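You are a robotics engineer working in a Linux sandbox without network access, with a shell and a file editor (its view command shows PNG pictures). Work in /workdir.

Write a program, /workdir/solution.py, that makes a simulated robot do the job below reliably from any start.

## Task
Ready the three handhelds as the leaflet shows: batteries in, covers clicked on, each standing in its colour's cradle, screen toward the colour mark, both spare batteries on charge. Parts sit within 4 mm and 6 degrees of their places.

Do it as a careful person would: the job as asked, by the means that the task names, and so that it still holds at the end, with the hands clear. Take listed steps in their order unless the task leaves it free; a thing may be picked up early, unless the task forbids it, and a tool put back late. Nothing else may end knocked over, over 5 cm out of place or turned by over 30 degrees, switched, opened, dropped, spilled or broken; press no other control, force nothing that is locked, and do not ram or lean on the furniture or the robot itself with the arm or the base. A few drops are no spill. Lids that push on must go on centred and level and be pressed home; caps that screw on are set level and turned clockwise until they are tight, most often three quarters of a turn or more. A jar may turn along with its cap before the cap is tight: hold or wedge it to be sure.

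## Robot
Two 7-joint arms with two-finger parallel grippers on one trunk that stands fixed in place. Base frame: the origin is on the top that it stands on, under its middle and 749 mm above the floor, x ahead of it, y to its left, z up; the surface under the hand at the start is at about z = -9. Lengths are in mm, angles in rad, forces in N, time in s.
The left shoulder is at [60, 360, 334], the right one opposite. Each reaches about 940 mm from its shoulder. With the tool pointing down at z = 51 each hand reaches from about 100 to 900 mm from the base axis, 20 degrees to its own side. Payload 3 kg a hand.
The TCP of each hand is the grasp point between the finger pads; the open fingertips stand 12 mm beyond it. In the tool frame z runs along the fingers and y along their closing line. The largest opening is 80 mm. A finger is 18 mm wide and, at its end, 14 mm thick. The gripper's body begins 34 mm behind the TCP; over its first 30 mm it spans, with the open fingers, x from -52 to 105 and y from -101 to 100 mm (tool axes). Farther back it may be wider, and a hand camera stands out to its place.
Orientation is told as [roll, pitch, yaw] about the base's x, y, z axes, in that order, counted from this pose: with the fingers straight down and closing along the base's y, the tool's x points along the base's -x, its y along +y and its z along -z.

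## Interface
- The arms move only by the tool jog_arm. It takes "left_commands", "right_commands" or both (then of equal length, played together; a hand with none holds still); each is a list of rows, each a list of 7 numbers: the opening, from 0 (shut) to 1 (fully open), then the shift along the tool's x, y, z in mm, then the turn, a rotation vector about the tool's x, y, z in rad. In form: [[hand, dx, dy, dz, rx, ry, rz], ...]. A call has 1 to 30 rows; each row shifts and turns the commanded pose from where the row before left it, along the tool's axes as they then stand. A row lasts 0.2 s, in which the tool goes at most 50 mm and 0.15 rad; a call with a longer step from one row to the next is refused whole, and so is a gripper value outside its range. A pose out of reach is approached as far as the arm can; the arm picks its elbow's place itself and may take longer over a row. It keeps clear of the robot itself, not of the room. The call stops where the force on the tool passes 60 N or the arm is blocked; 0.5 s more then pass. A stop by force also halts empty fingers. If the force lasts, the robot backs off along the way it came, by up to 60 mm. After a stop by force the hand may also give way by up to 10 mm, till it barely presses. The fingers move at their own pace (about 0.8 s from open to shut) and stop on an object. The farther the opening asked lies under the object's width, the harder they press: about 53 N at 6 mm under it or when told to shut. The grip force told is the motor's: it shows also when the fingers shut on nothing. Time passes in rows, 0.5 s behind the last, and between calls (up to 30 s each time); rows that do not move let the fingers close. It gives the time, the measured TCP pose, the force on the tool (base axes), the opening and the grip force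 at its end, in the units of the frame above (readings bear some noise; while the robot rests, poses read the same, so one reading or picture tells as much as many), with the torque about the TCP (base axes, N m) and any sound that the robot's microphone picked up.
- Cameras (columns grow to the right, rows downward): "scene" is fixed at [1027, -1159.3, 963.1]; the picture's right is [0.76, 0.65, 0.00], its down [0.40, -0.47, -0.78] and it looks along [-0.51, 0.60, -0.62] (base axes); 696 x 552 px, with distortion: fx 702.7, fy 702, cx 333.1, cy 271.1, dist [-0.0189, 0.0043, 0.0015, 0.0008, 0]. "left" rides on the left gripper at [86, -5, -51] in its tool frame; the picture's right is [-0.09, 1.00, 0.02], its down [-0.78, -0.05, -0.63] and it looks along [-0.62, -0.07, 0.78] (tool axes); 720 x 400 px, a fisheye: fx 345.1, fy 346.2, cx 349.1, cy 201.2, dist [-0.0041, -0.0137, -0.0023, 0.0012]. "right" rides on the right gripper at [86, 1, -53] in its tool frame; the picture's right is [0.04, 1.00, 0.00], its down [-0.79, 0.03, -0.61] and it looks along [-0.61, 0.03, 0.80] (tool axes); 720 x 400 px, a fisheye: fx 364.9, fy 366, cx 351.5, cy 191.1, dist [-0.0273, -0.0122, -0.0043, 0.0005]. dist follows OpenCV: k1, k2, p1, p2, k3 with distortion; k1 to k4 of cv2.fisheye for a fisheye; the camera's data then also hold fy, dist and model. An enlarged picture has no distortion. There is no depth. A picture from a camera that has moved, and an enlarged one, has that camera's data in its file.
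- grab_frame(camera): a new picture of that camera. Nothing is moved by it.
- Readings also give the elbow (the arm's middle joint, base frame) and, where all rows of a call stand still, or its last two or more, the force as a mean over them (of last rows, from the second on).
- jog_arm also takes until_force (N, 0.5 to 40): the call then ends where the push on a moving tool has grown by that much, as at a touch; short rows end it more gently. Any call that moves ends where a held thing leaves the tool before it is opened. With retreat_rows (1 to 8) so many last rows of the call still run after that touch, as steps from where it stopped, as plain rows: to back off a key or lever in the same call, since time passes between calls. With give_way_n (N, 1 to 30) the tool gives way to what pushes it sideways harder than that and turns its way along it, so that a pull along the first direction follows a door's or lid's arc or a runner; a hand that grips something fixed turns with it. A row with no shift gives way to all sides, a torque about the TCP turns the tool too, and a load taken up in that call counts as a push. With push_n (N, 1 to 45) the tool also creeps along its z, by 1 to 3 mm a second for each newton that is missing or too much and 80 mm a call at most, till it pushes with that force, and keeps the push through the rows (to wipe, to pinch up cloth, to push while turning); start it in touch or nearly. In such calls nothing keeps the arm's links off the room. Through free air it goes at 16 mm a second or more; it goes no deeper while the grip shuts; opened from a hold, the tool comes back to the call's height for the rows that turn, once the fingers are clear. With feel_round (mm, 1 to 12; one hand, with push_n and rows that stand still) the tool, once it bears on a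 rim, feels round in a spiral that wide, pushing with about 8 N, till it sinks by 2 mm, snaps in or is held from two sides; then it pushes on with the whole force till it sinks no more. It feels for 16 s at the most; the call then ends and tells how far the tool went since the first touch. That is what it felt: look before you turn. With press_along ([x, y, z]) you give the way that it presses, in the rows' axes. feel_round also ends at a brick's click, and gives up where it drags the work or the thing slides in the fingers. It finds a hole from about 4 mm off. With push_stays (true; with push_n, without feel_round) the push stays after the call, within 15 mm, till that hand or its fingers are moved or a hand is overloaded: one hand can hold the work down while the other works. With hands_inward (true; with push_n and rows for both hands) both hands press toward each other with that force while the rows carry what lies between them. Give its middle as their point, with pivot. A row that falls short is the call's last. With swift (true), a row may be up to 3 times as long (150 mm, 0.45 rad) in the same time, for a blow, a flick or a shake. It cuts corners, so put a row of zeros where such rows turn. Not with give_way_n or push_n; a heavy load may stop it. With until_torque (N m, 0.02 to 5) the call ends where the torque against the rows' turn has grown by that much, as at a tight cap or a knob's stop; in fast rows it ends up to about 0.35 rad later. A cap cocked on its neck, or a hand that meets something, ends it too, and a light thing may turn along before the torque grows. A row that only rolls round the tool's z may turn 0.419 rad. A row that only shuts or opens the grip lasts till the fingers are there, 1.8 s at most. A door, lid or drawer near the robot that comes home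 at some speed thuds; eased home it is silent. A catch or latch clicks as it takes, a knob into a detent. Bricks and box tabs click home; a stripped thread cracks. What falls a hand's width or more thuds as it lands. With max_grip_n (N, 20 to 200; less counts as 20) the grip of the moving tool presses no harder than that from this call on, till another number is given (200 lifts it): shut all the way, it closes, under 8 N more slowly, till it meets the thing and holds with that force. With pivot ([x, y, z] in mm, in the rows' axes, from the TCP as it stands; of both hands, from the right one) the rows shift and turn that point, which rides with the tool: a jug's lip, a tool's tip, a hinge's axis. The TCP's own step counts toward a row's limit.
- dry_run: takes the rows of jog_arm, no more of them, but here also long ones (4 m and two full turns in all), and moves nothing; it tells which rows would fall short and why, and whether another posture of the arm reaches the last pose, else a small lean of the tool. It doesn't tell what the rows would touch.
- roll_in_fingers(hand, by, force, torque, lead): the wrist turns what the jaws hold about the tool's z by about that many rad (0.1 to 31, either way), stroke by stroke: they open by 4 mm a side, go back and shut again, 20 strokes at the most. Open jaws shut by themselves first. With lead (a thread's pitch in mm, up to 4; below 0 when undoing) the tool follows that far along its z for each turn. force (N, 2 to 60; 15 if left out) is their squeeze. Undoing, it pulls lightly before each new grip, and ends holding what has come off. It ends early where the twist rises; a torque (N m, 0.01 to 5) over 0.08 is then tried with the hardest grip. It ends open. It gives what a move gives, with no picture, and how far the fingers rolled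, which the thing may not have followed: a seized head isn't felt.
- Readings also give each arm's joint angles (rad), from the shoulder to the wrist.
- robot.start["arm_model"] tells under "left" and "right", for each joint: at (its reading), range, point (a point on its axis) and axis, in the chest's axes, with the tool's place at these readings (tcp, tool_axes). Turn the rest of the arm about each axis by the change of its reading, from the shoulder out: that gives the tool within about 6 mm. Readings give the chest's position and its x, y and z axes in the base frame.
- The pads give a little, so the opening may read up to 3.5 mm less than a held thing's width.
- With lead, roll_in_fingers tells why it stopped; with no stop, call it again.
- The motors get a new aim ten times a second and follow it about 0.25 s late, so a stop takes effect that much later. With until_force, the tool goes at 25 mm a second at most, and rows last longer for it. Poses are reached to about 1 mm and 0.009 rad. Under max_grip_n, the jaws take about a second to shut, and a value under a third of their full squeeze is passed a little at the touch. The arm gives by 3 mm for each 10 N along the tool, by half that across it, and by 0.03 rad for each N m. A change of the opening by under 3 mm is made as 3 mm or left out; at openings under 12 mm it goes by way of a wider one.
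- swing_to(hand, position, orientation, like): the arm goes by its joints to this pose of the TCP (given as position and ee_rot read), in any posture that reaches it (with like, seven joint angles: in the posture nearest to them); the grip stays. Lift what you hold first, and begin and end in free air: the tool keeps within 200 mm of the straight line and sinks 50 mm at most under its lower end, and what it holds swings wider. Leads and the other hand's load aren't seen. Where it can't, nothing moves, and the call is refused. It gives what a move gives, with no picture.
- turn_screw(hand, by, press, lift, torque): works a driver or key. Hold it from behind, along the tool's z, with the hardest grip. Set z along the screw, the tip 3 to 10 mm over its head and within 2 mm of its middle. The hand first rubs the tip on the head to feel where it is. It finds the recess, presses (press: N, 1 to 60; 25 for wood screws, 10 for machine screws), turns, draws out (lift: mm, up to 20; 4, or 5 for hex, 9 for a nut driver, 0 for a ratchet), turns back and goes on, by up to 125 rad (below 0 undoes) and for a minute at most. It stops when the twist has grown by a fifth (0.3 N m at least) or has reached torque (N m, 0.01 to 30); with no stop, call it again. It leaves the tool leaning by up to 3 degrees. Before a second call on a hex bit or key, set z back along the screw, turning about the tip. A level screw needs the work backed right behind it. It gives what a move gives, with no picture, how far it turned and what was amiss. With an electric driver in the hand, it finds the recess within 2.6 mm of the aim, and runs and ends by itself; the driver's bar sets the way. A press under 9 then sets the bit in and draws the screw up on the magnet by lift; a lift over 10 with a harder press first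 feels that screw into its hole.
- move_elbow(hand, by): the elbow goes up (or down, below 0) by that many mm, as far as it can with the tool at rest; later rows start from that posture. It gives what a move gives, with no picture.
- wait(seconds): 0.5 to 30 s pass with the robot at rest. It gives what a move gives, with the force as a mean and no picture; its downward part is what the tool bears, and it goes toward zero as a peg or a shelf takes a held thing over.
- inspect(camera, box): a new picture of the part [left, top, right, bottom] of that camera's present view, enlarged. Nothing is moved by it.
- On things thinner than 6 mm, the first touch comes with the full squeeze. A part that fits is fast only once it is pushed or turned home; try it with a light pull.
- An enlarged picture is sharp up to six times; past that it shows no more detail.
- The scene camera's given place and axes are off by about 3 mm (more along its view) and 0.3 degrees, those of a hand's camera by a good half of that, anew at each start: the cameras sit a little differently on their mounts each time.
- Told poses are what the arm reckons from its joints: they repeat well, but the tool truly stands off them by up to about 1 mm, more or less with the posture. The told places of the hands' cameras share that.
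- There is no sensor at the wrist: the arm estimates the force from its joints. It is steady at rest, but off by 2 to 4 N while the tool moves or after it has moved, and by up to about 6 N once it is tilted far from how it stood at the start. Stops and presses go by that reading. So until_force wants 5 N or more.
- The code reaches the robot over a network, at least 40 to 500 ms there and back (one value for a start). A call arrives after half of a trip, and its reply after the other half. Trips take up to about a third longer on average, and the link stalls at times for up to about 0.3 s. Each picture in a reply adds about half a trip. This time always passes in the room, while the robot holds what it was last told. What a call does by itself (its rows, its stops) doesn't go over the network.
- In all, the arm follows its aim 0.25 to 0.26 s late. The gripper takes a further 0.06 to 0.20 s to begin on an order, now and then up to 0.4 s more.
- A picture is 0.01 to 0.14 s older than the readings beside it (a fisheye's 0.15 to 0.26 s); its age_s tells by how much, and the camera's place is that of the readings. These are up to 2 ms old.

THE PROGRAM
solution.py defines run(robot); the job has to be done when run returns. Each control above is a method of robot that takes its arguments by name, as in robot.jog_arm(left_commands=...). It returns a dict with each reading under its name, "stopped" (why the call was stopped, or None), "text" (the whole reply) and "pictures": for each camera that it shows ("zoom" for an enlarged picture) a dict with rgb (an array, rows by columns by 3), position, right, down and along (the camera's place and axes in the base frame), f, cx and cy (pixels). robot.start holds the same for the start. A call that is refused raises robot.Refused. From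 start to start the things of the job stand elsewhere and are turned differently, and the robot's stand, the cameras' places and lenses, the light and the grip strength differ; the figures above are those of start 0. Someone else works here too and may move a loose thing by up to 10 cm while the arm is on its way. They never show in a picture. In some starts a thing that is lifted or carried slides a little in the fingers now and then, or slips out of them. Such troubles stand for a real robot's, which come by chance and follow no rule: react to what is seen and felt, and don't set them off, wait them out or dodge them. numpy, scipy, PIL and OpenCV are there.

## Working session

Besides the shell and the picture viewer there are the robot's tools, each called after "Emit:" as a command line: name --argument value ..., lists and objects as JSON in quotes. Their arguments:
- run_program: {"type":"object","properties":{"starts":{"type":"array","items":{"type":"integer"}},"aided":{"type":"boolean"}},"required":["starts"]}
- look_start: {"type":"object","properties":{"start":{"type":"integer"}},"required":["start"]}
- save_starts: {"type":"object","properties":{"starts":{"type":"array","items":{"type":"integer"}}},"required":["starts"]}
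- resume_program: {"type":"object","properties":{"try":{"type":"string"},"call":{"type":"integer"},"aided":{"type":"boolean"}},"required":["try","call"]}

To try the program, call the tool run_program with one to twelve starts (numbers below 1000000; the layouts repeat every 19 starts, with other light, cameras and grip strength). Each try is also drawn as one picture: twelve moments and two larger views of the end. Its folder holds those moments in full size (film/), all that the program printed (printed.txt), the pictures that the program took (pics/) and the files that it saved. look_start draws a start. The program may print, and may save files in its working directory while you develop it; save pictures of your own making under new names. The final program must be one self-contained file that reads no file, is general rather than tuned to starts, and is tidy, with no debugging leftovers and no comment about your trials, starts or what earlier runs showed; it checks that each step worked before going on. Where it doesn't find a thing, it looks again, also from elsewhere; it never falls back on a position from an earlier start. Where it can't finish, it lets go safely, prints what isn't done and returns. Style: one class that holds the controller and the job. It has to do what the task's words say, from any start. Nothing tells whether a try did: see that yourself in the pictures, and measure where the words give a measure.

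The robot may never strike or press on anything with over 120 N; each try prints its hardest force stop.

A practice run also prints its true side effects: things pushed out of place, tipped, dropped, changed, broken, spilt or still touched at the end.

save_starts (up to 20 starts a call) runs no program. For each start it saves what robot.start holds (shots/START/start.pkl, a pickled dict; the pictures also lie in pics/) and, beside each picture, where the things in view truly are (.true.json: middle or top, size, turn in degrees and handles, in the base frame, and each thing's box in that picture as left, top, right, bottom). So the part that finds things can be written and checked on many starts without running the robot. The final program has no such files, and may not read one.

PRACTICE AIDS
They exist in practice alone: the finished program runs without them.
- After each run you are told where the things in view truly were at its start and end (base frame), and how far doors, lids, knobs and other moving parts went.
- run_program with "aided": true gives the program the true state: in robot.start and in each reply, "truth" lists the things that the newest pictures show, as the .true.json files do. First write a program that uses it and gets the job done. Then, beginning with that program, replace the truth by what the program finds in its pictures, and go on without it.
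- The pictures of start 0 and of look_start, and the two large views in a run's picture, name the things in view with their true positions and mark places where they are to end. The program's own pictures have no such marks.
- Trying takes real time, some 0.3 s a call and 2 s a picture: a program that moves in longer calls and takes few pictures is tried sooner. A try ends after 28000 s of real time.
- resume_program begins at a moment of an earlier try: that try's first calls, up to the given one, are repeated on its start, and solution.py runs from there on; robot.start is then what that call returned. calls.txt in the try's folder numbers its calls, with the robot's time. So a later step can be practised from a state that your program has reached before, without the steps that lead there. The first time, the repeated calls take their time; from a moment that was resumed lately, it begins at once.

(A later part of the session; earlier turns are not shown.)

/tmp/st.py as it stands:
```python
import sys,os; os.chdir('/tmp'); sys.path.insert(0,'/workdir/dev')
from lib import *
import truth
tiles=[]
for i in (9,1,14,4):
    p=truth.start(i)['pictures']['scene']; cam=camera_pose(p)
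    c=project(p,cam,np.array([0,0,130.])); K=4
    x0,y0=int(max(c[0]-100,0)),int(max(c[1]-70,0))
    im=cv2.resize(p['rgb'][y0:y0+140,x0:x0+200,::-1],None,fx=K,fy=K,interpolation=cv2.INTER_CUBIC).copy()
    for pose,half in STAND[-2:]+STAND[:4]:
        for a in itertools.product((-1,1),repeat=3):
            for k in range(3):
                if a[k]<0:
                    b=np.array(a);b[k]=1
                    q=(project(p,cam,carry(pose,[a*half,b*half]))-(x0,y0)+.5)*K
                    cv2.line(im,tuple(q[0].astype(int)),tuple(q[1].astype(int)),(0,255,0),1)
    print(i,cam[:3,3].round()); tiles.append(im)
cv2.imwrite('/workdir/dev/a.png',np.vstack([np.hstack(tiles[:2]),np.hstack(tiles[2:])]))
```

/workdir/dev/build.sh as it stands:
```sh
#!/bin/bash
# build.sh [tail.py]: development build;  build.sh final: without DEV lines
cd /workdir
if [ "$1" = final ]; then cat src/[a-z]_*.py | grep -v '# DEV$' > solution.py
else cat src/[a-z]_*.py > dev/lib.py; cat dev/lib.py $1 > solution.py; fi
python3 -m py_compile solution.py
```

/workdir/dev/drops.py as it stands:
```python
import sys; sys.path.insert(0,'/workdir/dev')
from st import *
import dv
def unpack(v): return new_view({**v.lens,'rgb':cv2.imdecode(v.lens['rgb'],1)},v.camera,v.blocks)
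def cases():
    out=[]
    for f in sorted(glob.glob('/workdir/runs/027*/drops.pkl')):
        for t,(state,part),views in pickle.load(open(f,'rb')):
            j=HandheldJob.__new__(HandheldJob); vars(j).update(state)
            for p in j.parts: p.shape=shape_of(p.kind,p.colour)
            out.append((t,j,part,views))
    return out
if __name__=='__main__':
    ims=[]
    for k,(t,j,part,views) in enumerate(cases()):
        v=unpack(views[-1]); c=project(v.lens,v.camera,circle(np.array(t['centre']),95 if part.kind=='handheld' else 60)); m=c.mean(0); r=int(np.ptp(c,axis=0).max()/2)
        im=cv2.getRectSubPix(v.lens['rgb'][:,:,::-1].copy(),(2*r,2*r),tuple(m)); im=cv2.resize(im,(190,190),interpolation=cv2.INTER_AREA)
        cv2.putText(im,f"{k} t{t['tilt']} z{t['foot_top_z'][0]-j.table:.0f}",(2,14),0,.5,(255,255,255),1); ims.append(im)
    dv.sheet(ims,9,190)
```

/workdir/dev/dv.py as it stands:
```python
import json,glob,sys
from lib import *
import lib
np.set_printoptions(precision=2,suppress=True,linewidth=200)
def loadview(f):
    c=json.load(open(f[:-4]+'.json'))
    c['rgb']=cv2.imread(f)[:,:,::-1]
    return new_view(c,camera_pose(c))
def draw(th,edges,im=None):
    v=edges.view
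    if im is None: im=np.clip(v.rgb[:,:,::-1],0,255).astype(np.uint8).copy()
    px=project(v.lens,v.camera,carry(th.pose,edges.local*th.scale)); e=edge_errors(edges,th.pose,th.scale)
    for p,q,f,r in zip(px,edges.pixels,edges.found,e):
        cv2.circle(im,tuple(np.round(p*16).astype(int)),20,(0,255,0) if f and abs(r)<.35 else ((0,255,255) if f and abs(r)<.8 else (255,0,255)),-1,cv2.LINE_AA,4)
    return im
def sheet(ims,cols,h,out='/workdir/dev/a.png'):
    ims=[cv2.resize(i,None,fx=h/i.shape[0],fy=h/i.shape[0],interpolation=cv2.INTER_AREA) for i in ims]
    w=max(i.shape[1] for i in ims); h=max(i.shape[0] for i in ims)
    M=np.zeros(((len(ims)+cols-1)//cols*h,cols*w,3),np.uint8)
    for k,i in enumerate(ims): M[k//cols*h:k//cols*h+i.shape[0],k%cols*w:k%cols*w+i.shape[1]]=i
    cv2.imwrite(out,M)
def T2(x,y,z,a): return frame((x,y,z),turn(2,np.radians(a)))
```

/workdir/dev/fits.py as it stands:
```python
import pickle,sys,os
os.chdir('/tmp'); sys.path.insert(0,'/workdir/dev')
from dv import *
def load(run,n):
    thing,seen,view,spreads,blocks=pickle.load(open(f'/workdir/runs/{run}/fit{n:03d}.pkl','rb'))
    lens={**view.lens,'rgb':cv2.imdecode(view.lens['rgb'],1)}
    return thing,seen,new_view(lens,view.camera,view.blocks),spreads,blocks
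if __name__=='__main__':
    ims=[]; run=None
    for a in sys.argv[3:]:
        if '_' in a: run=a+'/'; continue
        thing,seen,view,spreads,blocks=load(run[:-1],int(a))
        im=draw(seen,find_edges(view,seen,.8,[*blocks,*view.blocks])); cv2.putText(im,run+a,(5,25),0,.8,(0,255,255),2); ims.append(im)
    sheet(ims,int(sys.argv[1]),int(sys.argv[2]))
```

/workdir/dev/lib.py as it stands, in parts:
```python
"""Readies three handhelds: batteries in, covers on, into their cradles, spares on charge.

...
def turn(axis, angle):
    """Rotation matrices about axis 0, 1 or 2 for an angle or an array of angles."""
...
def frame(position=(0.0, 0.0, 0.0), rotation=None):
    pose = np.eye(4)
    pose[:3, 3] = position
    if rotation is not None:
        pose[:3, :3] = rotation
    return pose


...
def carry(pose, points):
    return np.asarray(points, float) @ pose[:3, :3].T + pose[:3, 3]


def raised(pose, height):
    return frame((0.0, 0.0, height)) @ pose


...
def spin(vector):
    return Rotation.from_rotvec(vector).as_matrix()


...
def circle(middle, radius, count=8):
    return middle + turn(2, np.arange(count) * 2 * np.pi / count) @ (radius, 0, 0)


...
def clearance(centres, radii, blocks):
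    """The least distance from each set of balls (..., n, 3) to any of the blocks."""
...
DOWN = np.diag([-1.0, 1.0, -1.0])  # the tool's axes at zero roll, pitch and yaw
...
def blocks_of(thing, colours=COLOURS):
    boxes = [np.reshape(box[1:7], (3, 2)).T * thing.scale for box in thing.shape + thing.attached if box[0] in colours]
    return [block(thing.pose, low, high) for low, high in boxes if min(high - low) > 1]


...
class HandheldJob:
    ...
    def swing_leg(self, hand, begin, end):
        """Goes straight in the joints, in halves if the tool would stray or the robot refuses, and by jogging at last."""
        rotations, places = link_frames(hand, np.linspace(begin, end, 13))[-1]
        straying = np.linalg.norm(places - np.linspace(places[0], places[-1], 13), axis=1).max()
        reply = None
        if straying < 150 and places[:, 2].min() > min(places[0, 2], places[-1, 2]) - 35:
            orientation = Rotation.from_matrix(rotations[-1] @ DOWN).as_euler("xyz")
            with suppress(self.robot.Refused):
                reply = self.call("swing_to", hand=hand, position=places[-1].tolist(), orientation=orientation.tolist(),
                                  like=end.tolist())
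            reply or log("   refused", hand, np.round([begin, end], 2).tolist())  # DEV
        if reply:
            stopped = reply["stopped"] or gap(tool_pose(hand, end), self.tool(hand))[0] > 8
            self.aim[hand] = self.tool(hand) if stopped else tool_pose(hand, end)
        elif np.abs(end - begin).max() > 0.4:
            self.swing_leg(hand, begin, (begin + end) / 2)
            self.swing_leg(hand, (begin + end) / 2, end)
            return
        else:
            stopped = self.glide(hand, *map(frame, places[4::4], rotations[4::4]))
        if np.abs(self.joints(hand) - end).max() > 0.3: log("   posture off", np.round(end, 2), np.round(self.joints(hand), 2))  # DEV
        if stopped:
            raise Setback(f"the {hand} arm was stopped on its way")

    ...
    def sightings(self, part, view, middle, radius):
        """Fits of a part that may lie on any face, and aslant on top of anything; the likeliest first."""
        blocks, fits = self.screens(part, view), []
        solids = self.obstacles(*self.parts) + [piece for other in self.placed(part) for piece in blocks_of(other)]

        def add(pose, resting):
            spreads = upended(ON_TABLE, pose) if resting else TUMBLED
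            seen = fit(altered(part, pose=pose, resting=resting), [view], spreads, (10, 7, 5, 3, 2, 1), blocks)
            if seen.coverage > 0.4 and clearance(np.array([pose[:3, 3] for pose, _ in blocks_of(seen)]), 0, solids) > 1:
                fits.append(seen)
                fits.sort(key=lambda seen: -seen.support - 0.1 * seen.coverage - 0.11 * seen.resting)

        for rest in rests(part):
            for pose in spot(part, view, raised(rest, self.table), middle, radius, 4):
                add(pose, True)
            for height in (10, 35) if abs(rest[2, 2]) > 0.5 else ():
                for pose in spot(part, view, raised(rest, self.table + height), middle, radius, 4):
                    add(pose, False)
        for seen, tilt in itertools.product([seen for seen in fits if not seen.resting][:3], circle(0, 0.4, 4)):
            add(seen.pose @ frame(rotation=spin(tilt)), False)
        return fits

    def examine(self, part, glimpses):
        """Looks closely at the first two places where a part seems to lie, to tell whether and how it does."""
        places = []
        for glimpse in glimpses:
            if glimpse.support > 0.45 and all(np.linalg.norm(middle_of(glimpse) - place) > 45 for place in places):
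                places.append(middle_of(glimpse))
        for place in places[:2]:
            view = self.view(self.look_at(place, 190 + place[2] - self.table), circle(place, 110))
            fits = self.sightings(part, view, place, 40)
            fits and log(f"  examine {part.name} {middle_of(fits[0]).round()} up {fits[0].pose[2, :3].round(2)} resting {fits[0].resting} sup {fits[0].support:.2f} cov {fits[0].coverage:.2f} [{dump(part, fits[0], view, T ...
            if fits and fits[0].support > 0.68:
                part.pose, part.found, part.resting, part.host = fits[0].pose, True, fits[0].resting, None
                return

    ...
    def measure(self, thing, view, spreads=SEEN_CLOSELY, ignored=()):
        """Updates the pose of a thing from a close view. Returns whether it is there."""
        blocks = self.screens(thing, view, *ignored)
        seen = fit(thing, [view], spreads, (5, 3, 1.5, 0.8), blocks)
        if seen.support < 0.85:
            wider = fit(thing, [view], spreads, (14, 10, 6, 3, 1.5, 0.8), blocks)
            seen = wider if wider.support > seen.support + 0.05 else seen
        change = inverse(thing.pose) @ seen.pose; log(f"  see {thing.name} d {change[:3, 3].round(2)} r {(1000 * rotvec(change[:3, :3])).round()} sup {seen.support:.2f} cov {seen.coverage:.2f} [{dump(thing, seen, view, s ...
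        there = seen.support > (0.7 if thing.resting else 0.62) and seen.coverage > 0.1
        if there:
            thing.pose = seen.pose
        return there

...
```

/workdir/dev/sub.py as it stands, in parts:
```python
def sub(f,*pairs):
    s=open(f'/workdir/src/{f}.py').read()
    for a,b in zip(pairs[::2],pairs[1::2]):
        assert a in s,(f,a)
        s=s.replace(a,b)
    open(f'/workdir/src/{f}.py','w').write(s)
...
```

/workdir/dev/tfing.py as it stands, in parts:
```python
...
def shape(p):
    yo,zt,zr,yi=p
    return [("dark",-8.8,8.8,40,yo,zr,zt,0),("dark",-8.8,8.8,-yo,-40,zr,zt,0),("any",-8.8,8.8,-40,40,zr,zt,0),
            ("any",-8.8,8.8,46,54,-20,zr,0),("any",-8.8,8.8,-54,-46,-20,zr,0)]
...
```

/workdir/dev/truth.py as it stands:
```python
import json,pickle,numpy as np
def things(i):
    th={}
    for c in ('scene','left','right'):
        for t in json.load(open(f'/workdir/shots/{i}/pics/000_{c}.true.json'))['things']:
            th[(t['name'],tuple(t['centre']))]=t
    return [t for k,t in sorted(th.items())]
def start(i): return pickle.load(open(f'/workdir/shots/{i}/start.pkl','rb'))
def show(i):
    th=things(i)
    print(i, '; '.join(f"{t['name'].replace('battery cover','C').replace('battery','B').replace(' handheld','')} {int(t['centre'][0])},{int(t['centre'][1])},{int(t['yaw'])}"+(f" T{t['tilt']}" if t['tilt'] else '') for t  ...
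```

```bash
cd /workdir && for s in 3; do echo "=== $s"; grep -E "^(pick|insert|relocate|shove|SETBACK|JAM|final)|examine" runs/028_start$s/log.txt | tr -s ' ' | sed 's/ resting//; s/ handheld//; s/ cov [0-9.]*//' | cut -c1-90 | head -120 | grep -v "^pick" | uniq -c | cut -c6-; done
```

```text
=== 3
 1 SETBACK PRACTICE DROP battery
 1  examine battery [ 249. -359. 14.] up [-0. 1. 0.] True sup 0.46 [2]
 1  examine battery [ 205. -142. 20.] up [-0.19 0.02 0.98] False sup 0.67 [3]
 1  examine battery [353. -98. 14.] up [-0. 1. 0.] True sup 0.42 [4]
 1  examine battery [ 228. -357. 14.] up [-0. 1. 0.] True sup 0.61 [5]
 1  examine battery [334. -94. 14.] up [-0. 1. 0.] True sup 0.14 [6]
 1  examine battery [ 414. -454. 14.] up [0. 1. 0.] True sup 0.46 [7]
 1  examine battery [298. 224. 9.] up [-0.06 -0.2 0.98] False sup 0.74 [8]
 1 relocate battery right [299. 224.] -> [398. 264.] cost 3.16
 1 insert battery t=192.6
 1 SETBACK the left hand met something
 1 insert battery t=204.1
 1 SETBACK the battery or a part near it has been moved
 1  examine battery [408. 270. 14.] up [-0. 1. 0.] True sup 0.72 [19]
 1 shove battery right 80.0 [408. 270. 14.] by [-114. -63. 0.] t=259.1
 1 SETBACK the battery or a part near it has been moved
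 1  examine battery [390. 260. 14.] up [0. 1. 0.] True sup 0.49 [21]
 1  examine battery [409. 271. 14.] up [-0. 1. 0.] True sup 0.50 [22]
 1  examine battery [ 206. -142. 17.] up [-0.13 -0.02 0.99] False sup 0.67 [23]
 1  examine battery [ 414. -455. 14.] up [0. 1. 0.] True sup 0.45 [24]
 1  examine battery [ 250. -360. 14.] up [0. 1. 0.] True sup 0.43 [25]
 1  examine battery [391. 261. 14.] up [0. 1. 0.] True sup 0.46 [26]
 1  examine battery [ 414. -455. 14.] up [-0. 1. 0.] True sup 0.47 [27]
 1  examine battery [ 415. -455. 14.] up [-0. 1. 0.] True sup 0.50 [28]
 1  examine battery [ 228. -357. 14.] up [-0. 1. 0.] True sup 0.59 [29]
 1  examine battery [ 228. -357. 14.] up [-0. 1. 0.] True sup 0.58 [30]
 1  examine battery [ 414. -455. 14.] up [-0. 1. 0.] True sup 0.45 [31]
 1  examine battery [ 228. -356. 14.] up [-0. 1. 0.] True sup 0.59 [32]
 1  examine battery [ 205. -143. 20.] up [-0.16 0.02 0.99] False sup 0.66 [33]
 1  examine battery [ 228. -356. 14.] up [-0. 1. 0.] True sup 0.55 [34]
 1  examine battery [ 205. -143. 20.] up [-0.17 -0.01 0.99] False sup 0.67 [35]
 1  examine battery [389. 258. 14.] up [0. 1. 0.] True sup 0.53 [36]
 1  examine battery [408. 270. 14.] up [-0. 1. 0.] True sup 0.70 [37]
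 1 shove battery right 80.0 [408. 270. 14.] by [-114. -62. 0.] t=487.6
 1 SETBACK the battery or a part near it has been moved
 1  examine battery [390. 260. 14.] up [0. 1. 0.] True sup 0.48 [39]
 1  examine battery [409. 270. 14.] up [-0. 1. 0.] True sup 0.55 [40]
 1  examine battery [ 206. -142. 18.] up [-0.13 -0.02 0.99] False sup 0.66 [41]
 1  examine battery [ 414. -455. 14.] up [0. 1. 0.] True sup 0.47 [42]
 1  examine battery [ 229. -357. 14.] up [-0. 1. 0.] True sup 0.62 [43]
 1  examine battery [409. 271. 14.] up [0. 1. 0.] True sup 0.44 [44]
 1  examine battery [ 414. -455. 14.] up [-0. 1. 0.] True sup 0.45 [45]
 1  examine battery [ 407. -474. 14.] up [0. 1. 0.] True sup 0.62 [46]
 1  examine battery [ 229. -357. 14.] up [-0. 1. 0.] True sup 0.58 [47]
 1  examine battery [ 249. -360. 14.] up [0. 1. 0.] True sup 0.42 [48]
 1  examine battery [ 414. -455. 14.] up [-0. 1. 0.] True sup 0.45 [49]
 1  examine battery [ 227. -357. 14.] up [-0. 1. 0.] True sup 0.63 [50]
 1  examine battery [ 205. -143. 20.] up [-0.17 -0.01 0.99] False sup 0.65 [51]
 1  examine battery [ 228. -356. 14.] up [-0. 1. 0.] True sup 0.53 [52]
 1  examine battery [ 205. -143. 20.] up [-0.17 -0. 0.99] False sup 0.68 [53]
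 1  examine battery [389. 258. 14.] up [0. 1. 0.] True sup 0.53 [54]
 1  examine battery [391. 260. 14.] up [0. 1. 0.] True sup 0.61 [55]
 1  examine battery [ 249. -359. 14.] up [0. 1. 0.] True sup 0.46 [56]
 1  examine battery [ 413. -454. 14.] up [0. 1. 0.] True sup 0.41 [57]
 1  examine battery [ 249. -360. 14.] up [0. 1. 0.] True sup 0.41 [58]
 1  examine battery [391. 261. 14.] up [0. 1. 0.] True sup 0.57 [59]
 1 insert battery t=775.1
 1 SETBACK the left hand met something
 1 relocate battery left [ 212. -142.] -> [322. -55.] cost 6.21
 1 insert battery t=826.0
 1 SETBACK the right hand met something
 1 relocate battery right [ 212. -139.] -> [322. -55.] cost 6.59
 1 insert battery t=876.1
 1 SETBACK the right hand met something
 1 relocate battery right [ 212. -140.] -> [310. 215.] cost 1.76
 1 relocate yellow left [ 213. -140.] -> [ 281. -147.] cost 3.28
 1 SETBACK PRACTICE DROP yellow
 1  examine yellow [ 291. -420. 8.] up [ 0.05 0. -1. ] False sup 0.97 [73]
 1 relocate yellow right [ 280. -426.] -> [ 236. -149.] cost 9.45
 1 SETBACK the yellow or a part near it has been moved
 1  examine yellow [ 241. -140. 8.] up [ 0.06 0. -1. ] False sup 0.97 [77]
 1 relocate yellow left [ 235. -151.] -> [ 236. -149.] cost 8.10
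 1 SETBACK the yellow or a part near it has been moved
 1  examine yellow [ 246. -144. 8.] up [ 0.05 -0. -1. ] False sup 0.97 [81]
 1 relocate yellow left [ 235. -150.] -> [ 236. -149.] cost 8.10
 1 relocate yellow right [246. -44.] -> [ 236. -149.] cost 4.11
 1 insert battery t=1257.8
 1 relocate red right [142. -11.] -> [310. 215.] cost 3.91
 1 SETBACK PRACTICE DROP red
 1  examine red [ 229. -278. 10.] up [0. 0. 1.] True sup 0.92 [94]
 1  examine battery [ 228. -373. 2.] up [0. 0. 1.] True sup 0.99 [95]
 1 relocate red left [ 238. -285.] -> [310. 215.] cost 6.59
 1 insert battery t=1400.0
 1 SETBACK PRACTICE DROP cover
 1  examine cover [ 317. -241. 15.] up [ 0.15 -0.08 -0.99] False sup 0.95 [104]
 1 relocate cover left [ 317. -242.] -> [ 330. -235.] cost 3.46
 1  examine cover [ 331. -235. 3.] up [0. 0. 1.] True sup 0.86 [108]
 1 insert cover t=1532.0
 1 insert cover t=1562.8
 1 insert cover t=1593.1
 1 insert yellow t=1630.2
 1 insert red t=1675.8
 1 relocate blue right [282. 31.] -> [270. 79.] cost 2.15
```

```bash
cd /workdir && ls runs/028_start3 | grep -v -E "^(fit|state)"; grep final runs/028_start[59]/log.txt; cat dev/st.py dev/why.py | head -60
```

```text
calls.txt
film
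film.png
log.txt
pics
printed.txt
solution.py
runs/028_start5/log.txt:final red handheld 1.0 sup 0.96 cov 0.83 [77]
runs/028_start5/log.txt:final yellow handheld 0.9 sup 0.97 cov 0.85 [78]
runs/028_start5/log.txt:final blue handheld 0.6 sup 0.91 cov 0.88 [79]
runs/028_start5/log.txt:final battery 0.6 sup 0.98 cov 0.62 [80]
runs/028_start5/log.txt:final battery 0.6 sup 0.74 cov 0.60 [81]
runs/028_start9/log.txt:final red handheld 2.8 sup 0.99 cov 0.83 [106]
runs/028_start9/log.txt:final blue handheld 1.9 sup 0.95 cov 0.87 [107]
runs/028_start9/log.txt:final yellow handheld 2.6 sup 0.97 cov 0.85 [108]
runs/028_start9/log.txt:final battery 0.5 sup 0.78 cov 0.59 [109]
runs/028_start9/log.txt:final battery 1.4 sup 0.77 cov 0.61 [110]
import sys,os,pickle,glob; os.chdir('/tmp'); sys.path.insert(0,'/workdir/dev')
import lib; from lib import *
import truth
def load(run,n=-1,cls=None):
    f=sorted(glob.glob(f'/workdir/runs/{run}/state*.pkl'))[n] if n<40 else f'/workdir/runs/{run}/state{n:04d}.pkl'
    v,r=pickle.load(open(f,'rb')); j=(cls or HandheldJob).__new__(cls or HandheldJob); vars(j).update(v); j.reading=r; return j
def draw(j,name='/workdir/dev/a.png',k=0.6):
    im=np.full((int(1000*k),int(1900*k),3),255,np.uint8); P=lambda p:np.c_[(950-p[:,1])*k,(850-p[:,0])*k].astype(np.int32)
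    def box(b,c,fill=False):
        pts=carry(b[0],np.array(list(itertools.product((-1,1),repeat=3)))*b[1]); h=cv2.convexHull(P(pts))
        cv2.fillConvexPoly(im,h,c) if fill else cv2.polylines(im,[h],True,c)
    for b in STAND+j.walls: box(b,(150,150,150))
    for t in [j.dock]+j.parts:
        if t.pose is not None:
            for s in t.shape+t.attached:
                if s[6]>1: box(block(t.pose,*np.reshape(s[1:7],(3,2)).T*t.scale),COLOURS[s[0]][::-1],t.found)
    if name: cv2.imwrite(name,im)
    return im
if __name__=='__main__': draw(load(sys.argv[1],int(sys.argv[2]) if len(sys.argv)>2 else -1))
from st import *
def why(j,hand,poses,balls,blocks):
    out=[]
    for pose in poses:
        cs=[clearance(carry(pose,balls[:,:3]),balls[:,3],[b]) for b in blocks[1:]]; c=min(cs)
        J=solve_arm(hand,pose,j.limits[hand])
        if not len(J): out.append(f'tool {c:.0f}#{np.argmin(cs)} noIK'); continue
        arm,ar,t,tr=j.body_balls(hand,J,balls); tr=np.minimum(tr+12,np.maximum(tr,28))
        o=j.body_balls(OTHER[hand],j.parking[OTHER[hand]],np.array([(0,0,-50,115.)])); o=np.vstack(o[::2]),np.concatenate(o[1::2])
        T=np.array([clearance(arm[...,MOVING,:],ar[MOVING],blocks),ball_gap(arm[...,MOVING,:],ar[MOVING],*o)-21,ball_gap(t,tr,*o)-21,ball_gap(arm[...,UPPER,:],ar[UPPER],t,tr)-21,ball_gap(arm[...,COLUMN,:],ar[COLUMN],arm[...,LOWER,:],ar[LOWER])-21])
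        k=T.min(0).argmax(); out.append(f'tool {c:.0f}#{np.argmin(cs)} n{len(J)} {T[:,k].round()}')
    return ' | '.join(out)
```

```bash
cd /workdir && python3 dev/fits.py 3 330 028_start3 3 8 19 && cp dev/a.png /tmp/a1.png && python3 dev/fits.py 3 330 028_start10 15 && cp dev/a.png /tmp/a2.png && python3 dev/fits.py 3 330 028_start12 85 && cp dev/a.png /tmp/a3.png && grep -B3 -A12 "insert cover t=1489" runs/028_start13/log.txt | cut -c1-130; python3 - <<'E'
import cv2,numpy as np
a=[cv2.imread(f'/tmp/a{i}.png') for i in (1,2,3)]
print([x.shape for x in a])
w=a[0].shape[1]
row=np.hstack([a[1][:,:330],a[2][:,:330]]); row=np.pad(row,((0,0),(0,w-row.shape[1]),(0,0)))
cv2.imwrite('/workdir/dev/a.png',np.vstack([a[0],row]))
E
```

```text
  see cover d [-0.07 -0.37  0.4 ] r [0. 0. 1.] sup 1.00 cov 1.00 [75]
    lower [-0.29 -0.41  0.25] [-1.  2.  2.]
    grip 53.5 of 53.7 [ 0.21  0.22 -0.15] [-1.3  0.9  3.5]
insert cover t=1489.6
  see cover d [-0.45 -0.28 -0.46] r [-6. -6.  1.] sup 0.92 cov 0.63 [76]
  see yellow handheld d [-0.72 -0.47  0.63] r [ 0.  0. -3.] sup 0.83 cov 0.51 [77]
    lower [-0.15 -0.27  0.01] [ 0. -1. -3.]
    in [ 0.08  0.25 10.69] [-0.2  0.7  3.8]
  see cover d [-0.27  0.36  0.04] r [  4. -11.   1.] sup 0.74 cov 0.54 [78]
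JAM
  see cover d [ 0.35 -0.37 -0.13] r [-3. 10. -1.] sup 0.90 cov 0.62 [79]
  see yellow handheld d [ 0.43 -0.16  0.03] r [ 0.  0. -4.] sup 0.84 cov 0.51 [80]
    lower [-0.36 -0.24  0.09] [-3. -0.  3.]
    in [-0.19 -0.06 10.57] [-0.9 -0.8  4.9]
  see cover d [-0.23  0.    0.07] r [ 3.  0. -1.] sup 0.78 cov 0.54 [81]
JAM
[(330, 990, 3), (330, 990, 3), (330, 990, 3)]
```

View /workdir/dev/a.png

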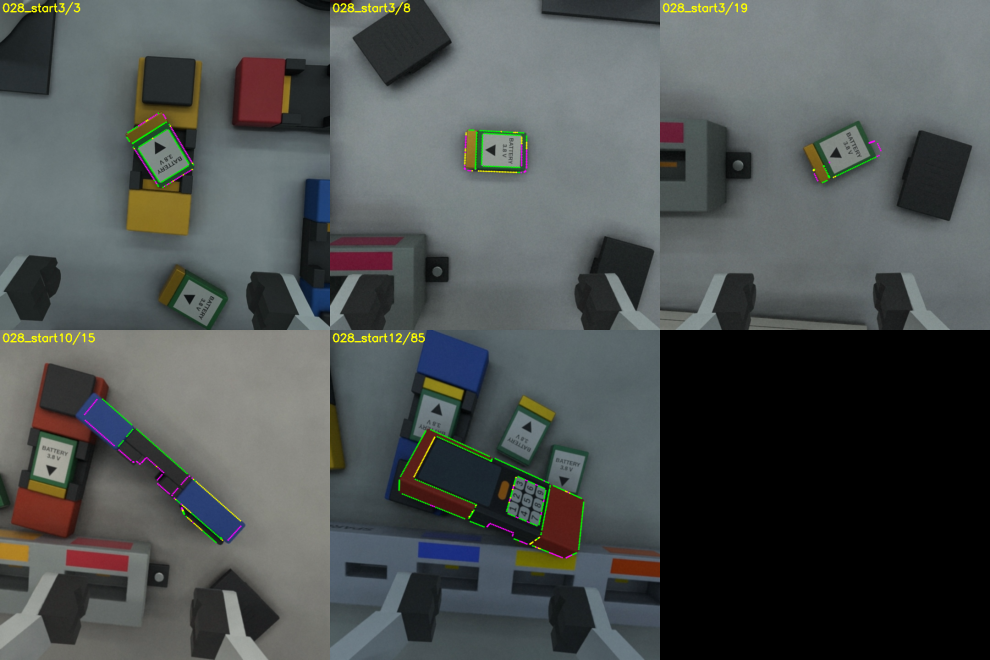

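```bash
cd /workdir && cat dev/sub.py dev/tdrop.py; sed -n 149,172p src/e_vision.py; python3 -c "import scipy; print(scipy.__version__)"
```

```text
def sub(f,*pairs):
    s=open(f'/workdir/src/{f}.py').read()
    for a,b in zip(pairs[::2],pairs[1::2]):
        assert a in s,(f,a)
        s=s.replace(a,b)
    open(f'/workdir/src/{f}.py','w').write(s)
def cut(f,a,b,new):
    s=open(f'/workdir/src/{f}.py').read()
    i=s.index(a); k=s.index(b,i+1) if b else len(s)
    open(f'/workdir/src/{f}.py','w').write(s[:i]+new+s[k:])
import sys,os,time; sys.path.insert(0,'/workdir/dev')
os.environ['OMP_NUM_THREADS']=os.environ['OPENBLAS_NUM_THREADS']='1'
from drops import *
from multiprocessing import Pool
C=cases(); which=int(sys.argv[1])
def one(k):
    t,j,part,views=C[k]; v=unpack(views[min(which,len(views)-1)]); t0=time.time()
    mid,r=(np.array(t['centre']),40) if which==2 else (middle_of(part),260)
    F=j.sightings(part,v,mid,r)
    def d(f):
        tilt=np.degrees(np.arccos(np.clip(f.pose[2,2],-1,1))); e=abs(tilt-t['tilt'])
        if part.kind=='battery': e=min(e,abs(180-tilt-t['tilt']))
        return np.linalg.norm(middle_of(f)-t['centre']),e
    show=lambda f:f"[d{d(f)[0]:.0f} a{d(f)[1]:.0f} s{f.support:.2f} c{f.coverage:.2f}{' R'*f.resting}]"
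    ok=lambda f:(d(f)[0]<4.5 and d(f)[1]<5) if which==2 else d(f)[0]<35
    rest=t['tilt']%90==0 and t['foot_top_z'][0]-j.table<3
    if F and ok(F[0]) and (which<2 or F[0].resting==rest): return True,f"{k}:{F[0].support:.2f}",time.time()-t0
    return False,f"{k} {part.kind} t{t['tilt']} "+' '.join(map(show,F[:2]))+' ok:'+' '.join(map(show,[f for f in F if ok(f)][:1])),time.time()-t0
with Pool(2) as p: R=p.map(one,list(map(int,sys.argv[2:])) or range(len(C)),1)
print(' '.join(r[1] for r in R if r[0])); print('\n'.join(r[1] for r in R if not r[0])); print('time',np.mean([r[2] for r in R]).round(1),max(r[2] for r in R))
def fit(thing, views, spreads, reaches, blocks=()):
    """A copy of a thing, moved so that its edges lie on those in the views.

    spreads tells how far it may be off: along and about its own axes, and in size. The copy's
    coverage is the share of its edges that should be in sight, and support the share of those that are there.
    """
    fitted, values = altered(thing), np.zeros(7)

    def placed(values):
        return thing.pose @ frame(values[:3], spin(values[3:6])), thing.scale * (1 + values[6])

    def errors(values):
        return np.concatenate([edge_errors(edges, *placed(values))[edges.found] for edges in fitted.edges])

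    for reach in reaches:
        fitted.edges = [find_edges(view, fitted, reach, [*blocks, *view.blocks]) for view in views]
        pixel = 1 / np.median(np.concatenate([edges.density for edges in fitted.edges] + [[1.0]]))
        values = settle(errors, values, spreads, max(0.4 * reach, 0.6 * pixel))
        fitted.pose, fitted.scale = placed(values)
    expected = sum(len(edges.found) for edges in fitted.edges)
    close = (np.abs(errors(values)) < max(0.7, 1.2 * pixel)).sum()
    fitted.support, fitted.coverage = close / max(expected, 1), expected / max(sum(edges.count for edges in fitted.edges), 1)
    return fitted

1.16.1
```

```bash
cd /workdir && python3 - <<'E'
exec(open('dev/sub.py').read())
sub('g_look','''            if seen.coverage > 0.4 and clearance(np.array([pose[:3, 3] for pose, _ in blocks_of(seen)]), 0, solids) > 1:
''','''            inner = np.vstack([carry(pose, half * list(itertools.product((-0.6, 0, 0.6), repeat=3)))
                               for pose, half in blocks_of(seen)])
            if seen.coverage > 0.4 and (clearance(inner[:, None], 0, solids) < 0).mean() < 0.15:
''','''        for seen, tilt in itertools.product([seen for seen in fits if not seen.resting][:3], circle(0, 0.4, 4)):
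            add(seen.pose @ frame(rotation=spin(tilt)), False)
''','''        for seen in [seen for seen in fits if seen.resting][:2]:
            add(raised(seen.pose, 6), False)
        for seen, tilt in itertools.product([seen for seen in fits if not seen.resting][:3], circle(0, 0.4, 4)):
            add(seen.pose @ frame(rotation=spin(tilt)), False)
''','fits[0].support > 0.68:','fits[0].support > (0.7 if fits[0].resting else 0.63):')
sub('g_look','''0.7 if thing.resting else 0.62''','''0.7 if thing.resting else 0.6''')
sub('f_arm','''            orientation = Rotation.from_matrix(rotations[-1] @ DOWN).as_euler("xyz")
''','''            orientation = Rotation.from_matrix(rotations[-1] @ DOWN @ turn(1, 1e-5)).as_euler("xyz")  # no gimbal lock
''')
E
dev/build.sh && python3 dev/tdrop.py 2
```

```text
0:0.88 1:1.00 2:0.98 3:0.99 4:1.00 6:1.00 7:0.85 8:0.92 9:1.00 10:0.92 11:0.94 12:0.85 13:1.00 14:0.99 15:0.94 16:0.91 17:0.72 18:1.00 19:0.75 21:1.00 22:0.93 23:0.97 24:0.90 26:0.84 27:0.99 28:0.97 29:1.00 31:1.00 32:0.88 33:0.91 34:1.00 35:1.00 36:1.00 37:0.97 38:0.74 39:0.90 40:0.96 42:1.00 44:0.84 45:0.89
5 battery t180 [d2 a11 s0.76 c1.00] [d2 a11 s0.76 c1.00] ok:[d1 a1 s0.73 c1.00]
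20 cover t169 [d8 a9 s0.92 c0.78] [d8 a9 s0.91 c0.78] ok:[d4 a2 s0.89 c0.77]
25 battery t180 [d4 a8 s0.88 c0.96] [d1 a0 s0.76 c1.00 R] ok:[d1 a0 s0.76 c1.00 R]
30 battery t180 [d47 a17 s0.97 c1.00] [d47 a17 s0.97 c1.00] ok:
41 cover t158 [d9 a8 s0.82 c0.80] [d9 a9 s0.79 c0.80] ok:
43 cover t160 [d26 a160 s0.53 c1.00 R] [d27 a20 s0.45 c1.00 R] ok:
time 2.3 4.748964548110962
```

Emit:
run_program --starts '[66,77,76,59,65,67,70,71,72,74,75,63]'

```text
start 66: the program ran to its end; ended at 732 s after 434 calls; force stops 0; side effects: none; picture: runs/029_start66/film.png
truly, at the start (base frame, mm): red handheld middle [232.0, 133.0, 13.0], turned 45.0 degrees; battery middle [302.0, -199.0, 6.0], turned -161.0 degrees; yellow handheld middle [231.0, 4.0, 13.0], turned -98.0 degrees; battery middle [443.0, -413.0, 6.0], turned -28.0 degrees; blue handheld middle [206.0, -103.0, 13.0], turned 94.0 degrees; battery middle [211.0, -186.0, 6.0], turned -16.0 degrees; battery middle [473.0, 286.0, 6.0], turned -51.0 degrees; battery middle [298.0, -298.0, 6.0], turned 47.0 degrees; battery cover middle [229.0, 324.0, 7.0], turned -33.0 degrees; battery cover middle [254.0, 411.0, 7.0], turned -19.0 degrees; battery cover middle [305.0, -411.0, 7.0], turned 160.0 degrees; leaflet middle [663.0, -32.0, 137.0], turned -93.0 degrees
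truly, at the end (base frame, mm): red handheld middle [421.0, 146.0, 86.0], turned 84.0 degrees; battery middle [389.0, -97.0, 38.0], turned 83.0 degrees; yellow handheld middle [411.0, 60.0, 86.0], turned 83.0 degrees; blue handheld middle [401.0, -25.0, 86.0], turned 83.0 degrees; battery middle [382.0, -154.0, 38.0], turned 83.0 degrees; battery cover middle [418.0, 59.0, 75.0], turned 83.0 degrees; battery cover middle [408.0, -26.0, 75.0], turned -97.0 degrees; battery cover middle [427.0, 145.0, 75.0], turned -96.0 degrees

start 77: the program ran to its end; ended at 1225 s after 681 calls; force stops 1, the hardest at 77 N; side effects: none; picture: runs/029_start77/film.png
truly, at the start (base frame, mm): red handheld middle [301.0, -186.0, 8.0], turned 89.0 degrees; battery middle [255.0, -102.0, -1.0], turned 44.0 degrees; yellow handheld middle [280.0, 11.0, 8.0], turned -74.0 degrees; battery middle [325.0, -399.0, -1.0], turned 36.0 degrees; blue handheld middle [248.0, -274.0, 8.0], turned 83.0 degrees; battery middle [437.0, -641.0, -1.0], turned 16.0 degrees; battery middle [454.0, -522.0, -1.0], turned 26.0 degrees; battery middle [403.0, 219.0, -1.0], turned 124.0 degrees; battery cover middle [132.0, 219.0, 0.0], turned 101.0 degrees; battery cover middle [112.0, 70.0, 0.0], turned 59.0 degrees; battery cover middle [362.0, -522.0, 0.0], turned -166.0 degrees; leaflet middle [629.0, -261.0, 125.0], turned -79.0 degrees
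truly, at the end (base frame, mm): red handheld middle [421.0, 6.0, 89.0], turned 93.0 degrees; yellow handheld middle [425.0, -89.0, 89.0], turned 92.0 degrees; battery middle [433.0, -330.0, 36.0], turned -88.0 degrees; blue handheld middle [429.0, -186.0, 89.0], turned 92.0 degrees; battery middle [430.0, -266.0, 36.0], turned -88.0 degrees; battery cover middle [437.0, -186.0, 76.0], turned 92.0 degrees; battery cover middle [429.0, 7.0, 76.0], turned 93.0 degrees; battery cover middle [433.0, -89.0, 76.0], turned 92.0 degrees

start 76: the program ran to its end; ended at 831 s after 487 calls; force stops 0; side effects: none; picture: runs/029_start76/film.png
truly, at the start (base frame, mm): red handheld middle [411.0, -348.0, 6.0], turned -58.0 degrees; battery middle [388.0, -506.0, -2.0], turned 132.0 degrees; yellow handheld middle [236.0, -224.0, 6.0], turned -26.0 degrees; battery middle [640.0, -433.0, -2.0], turned -71.0 degrees; blue handheld middle [268.0, -464.0, 6.0], turned -114.0 degrees; battery middle [596.0, -549.0, -2.0], turned 39.0 degrees; battery middle [123.0, 83.0, -2.0], turned 132.0 degrees; battery middle [485.0, -533.0, -2.0], turned -34.0 degrees; battery cover middle [493.0, -624.0, -2.0], turned 21.0 degrees; battery cover middle [209.0, -92.0, -2.0], turned -60.0 degrees; battery cover middle [130.0, -210.0, -2.0], turned 148.0 degrees; leaflet middle [544.0, 58.0, 129.0], turned -34.0 degrees
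truly, at the end (base frame, mm): red handheld middle [353.0, -74.0, 83.0], turned 130.0 degrees; battery middle [559.0, -320.0, 32.0], turned 130.0 degrees; yellow handheld middle [413.0, -144.0, 83.0], turned 130.0 degrees; blue handheld middle [472.0, -214.0, 83.0], turned 130.0 degrees; battery middle [519.0, -275.0, 32.0], turned 130.0 degrees; battery cover middle [477.0, -209.0, 71.0], turned -50.0 degrees; battery cover middle [418.0, -139.0, 71.0], turned 130.0 degrees; battery cover middle [359.0, -69.0, 71.0], turned -50.0 degrees

start 59: the program ran to its end; ended at 899 s after 439 calls; force stops 0; side effects: none; picture: runs/029_start59/film.png
truly, at the start (base frame, mm): red handheld middle [218.0, -123.0, 11.0], turned 83.0 degrees; battery middle [237.0, -614.0, 3.0], turned -142.0 degrees; yellow handheld middle [296.0, -333.0, 11.0], turned -6.0 degrees; battery middle [147.0, -510.0, 3.0], turned -123.0 degrees; blue handheld middle [197.0, -46.0, 11.0], turned -97.0 degrees; battery middle [236.0, -494.0, 3.0], turned -117.0 degrees; battery middle [296.0, 302.0, 3.0], turned -140.0 degrees; battery middle [142.0, -226.0, 3.0], turned 30.0 degrees; battery cover middle [326.0, 111.0, 4.0], turned 50.0 degrees; battery cover middle [458.0, -496.0, 4.0], turned 167.0 degrees; battery cover middle [142.0, 99.0, 4.0], turned 58.0 degrees; leaflet middle [605.0, -30.0, 131.0], turned -96.0 degrees
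truly, at the end (base frame, mm): red handheld middle [415.0, -4.0, 88.0], turned 87.0 degrees; yellow handheld middle [411.0, -96.0, 88.0], turned 87.0 degrees; battery middle [395.0, -324.0, 37.0], turned 87.0 degrees; blue handheld middle [405.0, -187.0, 88.0], turned 87.0 degrees; battery middle [399.0, -262.0, 37.0], turned -93.0 degrees

start 65: the program ran to its end; ended at 719 s after 395 calls; force stops 0; side effects: none; picture: runs/029_start65/film.png
truly, at the start (base frame, mm): red handheld middle [367.0, -291.0, 5.0], turned 122.0 degrees; battery middle [84.0, 37.0, -3.0], turned -56.0 degrees; yellow handheld middle [311.0, -184.0, 5.0], turned -28.0 degrees; battery middle [397.0, -515.0, -3.0], turned -176.0 degrees; blue handheld middle [57.0, -181.0, 5.0], turned -39.0 degrees; battery middle [559.0, -598.0, -3.0], turned 17.0 degrees; battery middle [359.0, -414.0, -3.0], turned -79.0 degrees; battery middle [193.0, 76.0, -3.0], turned 0.0 degrees; battery cover middle [505.0, -494.0, -2.0], turned 131.0 degrees; battery cover middle [174.0, -11.0, -2.0], turned 136.0 degrees; battery cover middle [760.0, -361.0, -2.0], turned -82.0 degrees; leaflet middle [588.0, 30.0, 116.0], turned -37.0 degrees
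truly, at the end (base frame, mm): red handheld middle [353.0, -25.0, 79.0], turned 129.0 degrees; battery middle [508.0, -222.0, 31.0], turned 129.0 degrees; yellow handheld middle [409.0, -93.0, 79.0], turned 129.0 degrees; blue handheld middle [464.0, -162.0, 79.0], turned 129.0 degrees; battery middle [546.0, -267.0, 31.0], turned -51.0 degrees; battery cover middle [469.0, -158.0, 68.0], turned -51.0 degrees; battery cover middle [359.0, -21.0, 68.0], turned -51.0 degrees

start 67: the program ran to its end; ended at 779 s after 478 calls; force stops 0; side effects: none; picture: runs/029_start67/film.png
truly, at the start (base frame, mm): red handheld middle [290.0, -175.0, 5.0], turned 91.0 degrees; battery middle [309.0, -491.0, -2.0], turned 1.0 degrees; yellow handheld middle [284.0, -370.0, 5.0], turned 82.0 degrees; battery middle [380.0, -687.0, -2.0], turned -18.0 degrees; blue handheld middle [203.0, -269.0, 5.0], turned 100.0 degrees; battery middle [270.0, 47.0, -2.0], turned -139.0 degrees; battery middle [97.0, -44.0, -2.0], turned 0.0 degrees; battery middle [208.0, -458.0, -2.0], turned 99.0 degrees; battery cover middle [419.0, -630.0, -1.0], turned 64.0 degrees; battery cover middle [439.0, 11.0, -1.0], turned 140.0 degrees; battery cover middle [184.0, -565.0, -1.0], turned 132.0 degrees; leaflet middle [658.0, -320.0, 130.0], turned -100.0 degrees
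truly, at the end (base frame, mm): red handheld middle [417.0, -123.0, 77.0], turned 89.0 degrees; yellow handheld middle [414.0, -209.0, 77.0], turned 89.0 degrees; blue handheld middle [413.0, -295.0, 77.0], turned 89.0 degrees; battery middle [406.0, -425.0, 30.0], turned 89.0 degrees; battery middle [408.0, -367.0, 30.0], turned 89.0 degrees; battery cover middle [421.0, -210.0, 67.0], turned 89.0 degrees; battery cover middle [420.0, -295.0, 67.0], turned 89.0 degrees; battery cover middle [423.0, -123.0, 67.0], turned 89.0 degrees

start 70: the program ran to its end; ended at 977 s after 481 calls; force stops 0; side effects: none; picture: runs/029_start70/film.png
truly, at the start (base frame, mm): red handheld middle [291.0, -164.0, 14.0], turned -105.0 degrees; battery middle [465.0, -376.0, 5.0], turned -135.0 degrees; yellow handheld middle [267.0, 14.0, 14.0], turned 71.0 degrees; battery middle [319.0, -339.0, 5.0], turned -65.0 degrees; blue handheld middle [168.0, 206.0, 14.0], turned 135.0 degrees; battery middle [210.0, -278.0, 5.0], turned -13.0 degrees; battery middle [113.0, -231.0, 5.0], turned 105.0 degrees; battery middle [412.0, -297.0, 5.0], turned -121.0 degrees; battery cover middle [300.0, 252.0, 6.0], turned 174.0 degrees; battery cover middle [257.0, 386.0, 6.0], turned -155.0 degrees; battery cover middle [365.0, 426.0, 6.0], turned -156.0 degrees; leaflet middle [617.0, -102.0, 128.0], turned -96.0 degrees
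truly, at the end (base frame, mm): red handheld middle [457.0, 172.0, 95.0], turned 85.0 degrees; yellow handheld middle [449.0, 75.0, 95.0], turned 85.0 degrees; blue handheld middle [441.0, -23.0, 95.0], turned 86.0 degrees; battery middle [426.0, -168.0, 42.0], turned -95.0 degrees; battery middle [432.0, -102.0, 42.0], turned -94.0 degrees; battery cover middle [449.0, -23.0, 83.0], turned -94.0 degrees; battery cover middle [457.0, 74.0, 83.0], turned 85.0 degrees; battery cover middle [464.0, 171.0, 83.0], turned 85.0 degrees

start 71: the program ran to its end; ended at 854 s after 457 calls; force stops 0; side effects: none; picture: runs/029_start71/film.png
truly, at the start (base frame, mm): red handheld middle [248.0, 383.0, 12.0], turned 99.0 degrees; battery middle [199.0, 490.0, 4.0], turned 119.0 degrees; yellow handheld middle [54.0, 143.0, 12.0], turned 121.0 degrees; battery middle [248.0, 83.0, 4.0], turned -42.0 degrees; blue handheld middle [244.0, 298.0, 12.0], turned -75.0 degrees; battery middle [106.0, -35.0, 4.0], turned -66.0 degrees; battery middle [212.0, -135.0, 4.0], turned 168.0 degrees; battery middle [286.0, -44.0, 4.0], turned -158.0 degrees; battery cover middle [397.0, -99.0, 5.0], turned -40.0 degrees; battery cover middle [364.0, 643.0, 5.0], turned 124.0 degrees; battery cover middle [79.0, 564.0, 5.0], turned 34.0 degrees; leaflet middle [559.0, 310.0, 141.0], turned -90.0 degrees
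truly, at the end (base frame, mm): red handheld middle [388.0, 448.0, 93.0], turned 90.0 degrees; battery middle [386.0, 113.0, 40.0], turned -90.0 degrees; yellow handheld middle [387.0, 353.0, 93.0], turned 90.0 degrees; blue handheld middle [388.0, 256.0, 93.0], turned 90.0 degrees; battery middle [386.0, 177.0, 40.0], turned -90.0 degrees; battery cover middle [395.0, 353.0, 80.0], turned -90.0 degrees; battery cover middle [395.0, 448.0, 80.0], turned 90.0 degrees; battery cover middle [395.0, 256.0, 80.0], turned -90.0 degrees

start 72: the program ran to its end; ended at 697 s after 435 calls; force stops 0; side effects: none; picture: runs/029_start72/film.png
truly, at the start (base frame, mm): red handheld middle [248.0, 15.0, 5.0], turned -104.0 degrees; battery middle [350.0, 391.0, -3.0], turned -150.0 degrees; yellow handheld middle [247.0, 258.0, 5.0], turned -85.0 degrees; battery middle [348.0, -223.0, -3.0], turned -32.0 degrees; blue handheld middle [182.0, 125.0, 5.0], turned -84.0 degrees; battery middle [200.0, -115.0, -3.0], turned 128.0 degrees; battery middle [476.0, -207.0, -3.0], turned 149.0 degrees; battery middle [173.0, 595.0, -3.0], turned -107.0 degrees; battery cover middle [310.0, 120.0, -2.0], turned -162.0 degrees; battery cover middle [236.0, 418.0, -2.0], turned -7.0 degrees; battery cover middle [353.0, -101.0, -2.0], turned -179.0 degrees; leaflet middle [682.0, 250.0, 119.0], turned -84.0 degrees
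truly, at the end (base frame, mm): red handheld middle [419.0, 292.0, 82.0], turned 90.0 degrees; battery middle [416.0, 34.0, 32.0], turned 90.0 degrees; yellow handheld middle [420.0, 201.0, 82.0], turned 90.0 degrees; blue handheld middle [419.0, 110.0, 82.0], turned 90.0 degrees; battery middle [416.0, -27.0, 32.0], turned 90.0 degrees; battery cover middle [426.0, 110.0, 70.0], turned 90.0 degrees; battery cover middle [427.0, 201.0, 70.0], turned -90.0 degrees; battery cover middle [426.0, 292.0, 70.0], turned -90.0 degrees

start 74: the program ran to its end; ended at 918 s after 487 calls; force stops 1, the hardest at 66 N; side effects: none; picture: runs/029_start74/film.png
truly, at the start (base frame, mm): red handheld middle [290.0, 53.0, 6.0], turned -98.0 degrees; battery middle [392.0, 326.0, -2.0], turned -146.0 degrees; yellow handheld middle [209.0, -139.0, 6.0], turned -157.0 degrees; battery middle [275.0, -307.0, -2.0], turned -75.0 degrees; blue handheld middle [267.0, 175.0, 6.0], turned -119.0 degrees; battery middle [495.0, -204.0, -2.0], turned 13.0 degrees; battery middle [128.0, 33.0, -2.0], turned 36.0 degrees; battery middle [183.0, -333.0, -2.0], turned 54.0 degrees; battery cover middle [200.0, 501.0, -1.0], turned 99.0 degrees; battery cover middle [458.0, -287.0, -1.0], turned 84.0 degrees; leaflet middle [614.0, 90.0, 128.0], turned -96.0 degrees
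truly, at the end (base frame, mm): red handheld middle [407.0, 209.0, 83.0], turned 94.0 degrees; yellow handheld middle [413.0, 119.0, 83.0], turned 94.0 degrees; blue handheld middle [419.0, 28.0, 83.0], turned 94.0 degrees; battery middle [424.0, -108.0, 33.0], turned -86.0 degrees; battery middle [420.0, -48.0, 33.0], turned -86.0 degrees; battery cover middle [426.0, 28.0, 71.0], turned -86.0 degrees; battery cover middle [415.0, 210.0, 71.0], turned -86.0 degrees

start 75: the program ran to its end; ended at 849 s after 541 calls; force stops 0; side effects: none; picture: runs/029_start75/film.png
truly, at the start (base frame, mm): red handheld middle [244.0, 321.0, 11.0], turned 142.0 degrees; yellow handheld middle [256.0, 85.0, 11.0], turned 114.0 degrees; battery middle [97.0, 47.0, 3.0], turned 107.0 degrees; blue handheld middle [283.0, 210.0, 11.0], turned -77.0 degrees; battery middle [231.0, -189.0, 3.0], turned 138.0 degrees; battery middle [107.0, 244.0, 3.0], turned 167.0 degrees; battery middle [301.0, -98.0, 3.0], turned -151.0 degrees; battery cover middle [386.0, -198.0, 4.0], turned -76.0 degrees; battery cover middle [244.0, 520.0, 4.0], turned -62.0 degrees; battery cover middle [88.0, -195.0, 4.0], turned 145.0 degrees; leaflet middle [586.0, 239.0, 120.0], turned -92.0 degrees
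truly, at the end (base frame, mm): red handheld middle [391.0, 353.0, 83.0], turned 95.0 degrees; yellow handheld middle [399.0, 267.0, 83.0], turned 96.0 degrees; battery middle [412.0, 110.0, 36.0], turned -84.0 degrees; blue handheld middle [407.0, 181.0, 83.0], turned 95.0 degrees; battery middle [417.0, 52.0, 36.0], turned -85.0 degrees; battery cover middle [406.0, 268.0, 72.0], turned -84.0 degrees; battery cover middle [414.0, 182.0, 72.0], turned -85.0 degrees

start 63: the program ran to its end; ended at 872 s after 527 calls; force stops 0; side effects: none; picture: runs/029_start63/film.png
truly, at the start (base frame, mm): red handheld middle [372.0, -338.0, 11.0], turned 24.0 degrees; battery middle [234.0, -125.0, 4.0], turned -31.0 degrees; yellow handheld middle [241.0, 200.0, 11.0], turned -94.0 degrees; battery middle [82.0, -125.0, 4.0], turned -66.0 degrees; blue handheld middle [263.0, 60.0, 11.0], turned -95.0 degrees; battery middle [320.0, -96.0, 4.0], turned -140.0 degrees; battery middle [312.0, -18.0, 4.0], turned -101.0 degrees; battery middle [129.0, 472.0, 4.0], turned 125.0 degrees; battery cover middle [85.0, 172.0, 5.0], turned 134.0 degrees; battery cover middle [308.0, -452.0, 5.0], turned 32.0 degrees; leaflet middle [659.0, 34.0, 139.0], turned -77.0 degrees
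truly, at the end (base frame, mm): red handheld middle [401.0, 220.0, 82.0], turned 94.0 degrees; yellow handheld middle [407.0, 136.0, 82.0], turned 94.0 degrees; battery middle [416.0, -19.0, 36.0], turned 94.0 degrees; blue handheld middle [413.0, 51.0, 82.0], turned 95.0 degrees; battery middle [420.0, -76.0, 36.0], turned 94.0 degrees; battery cover middle [420.0, 51.0, 72.0], turned -85.0 degrees
```

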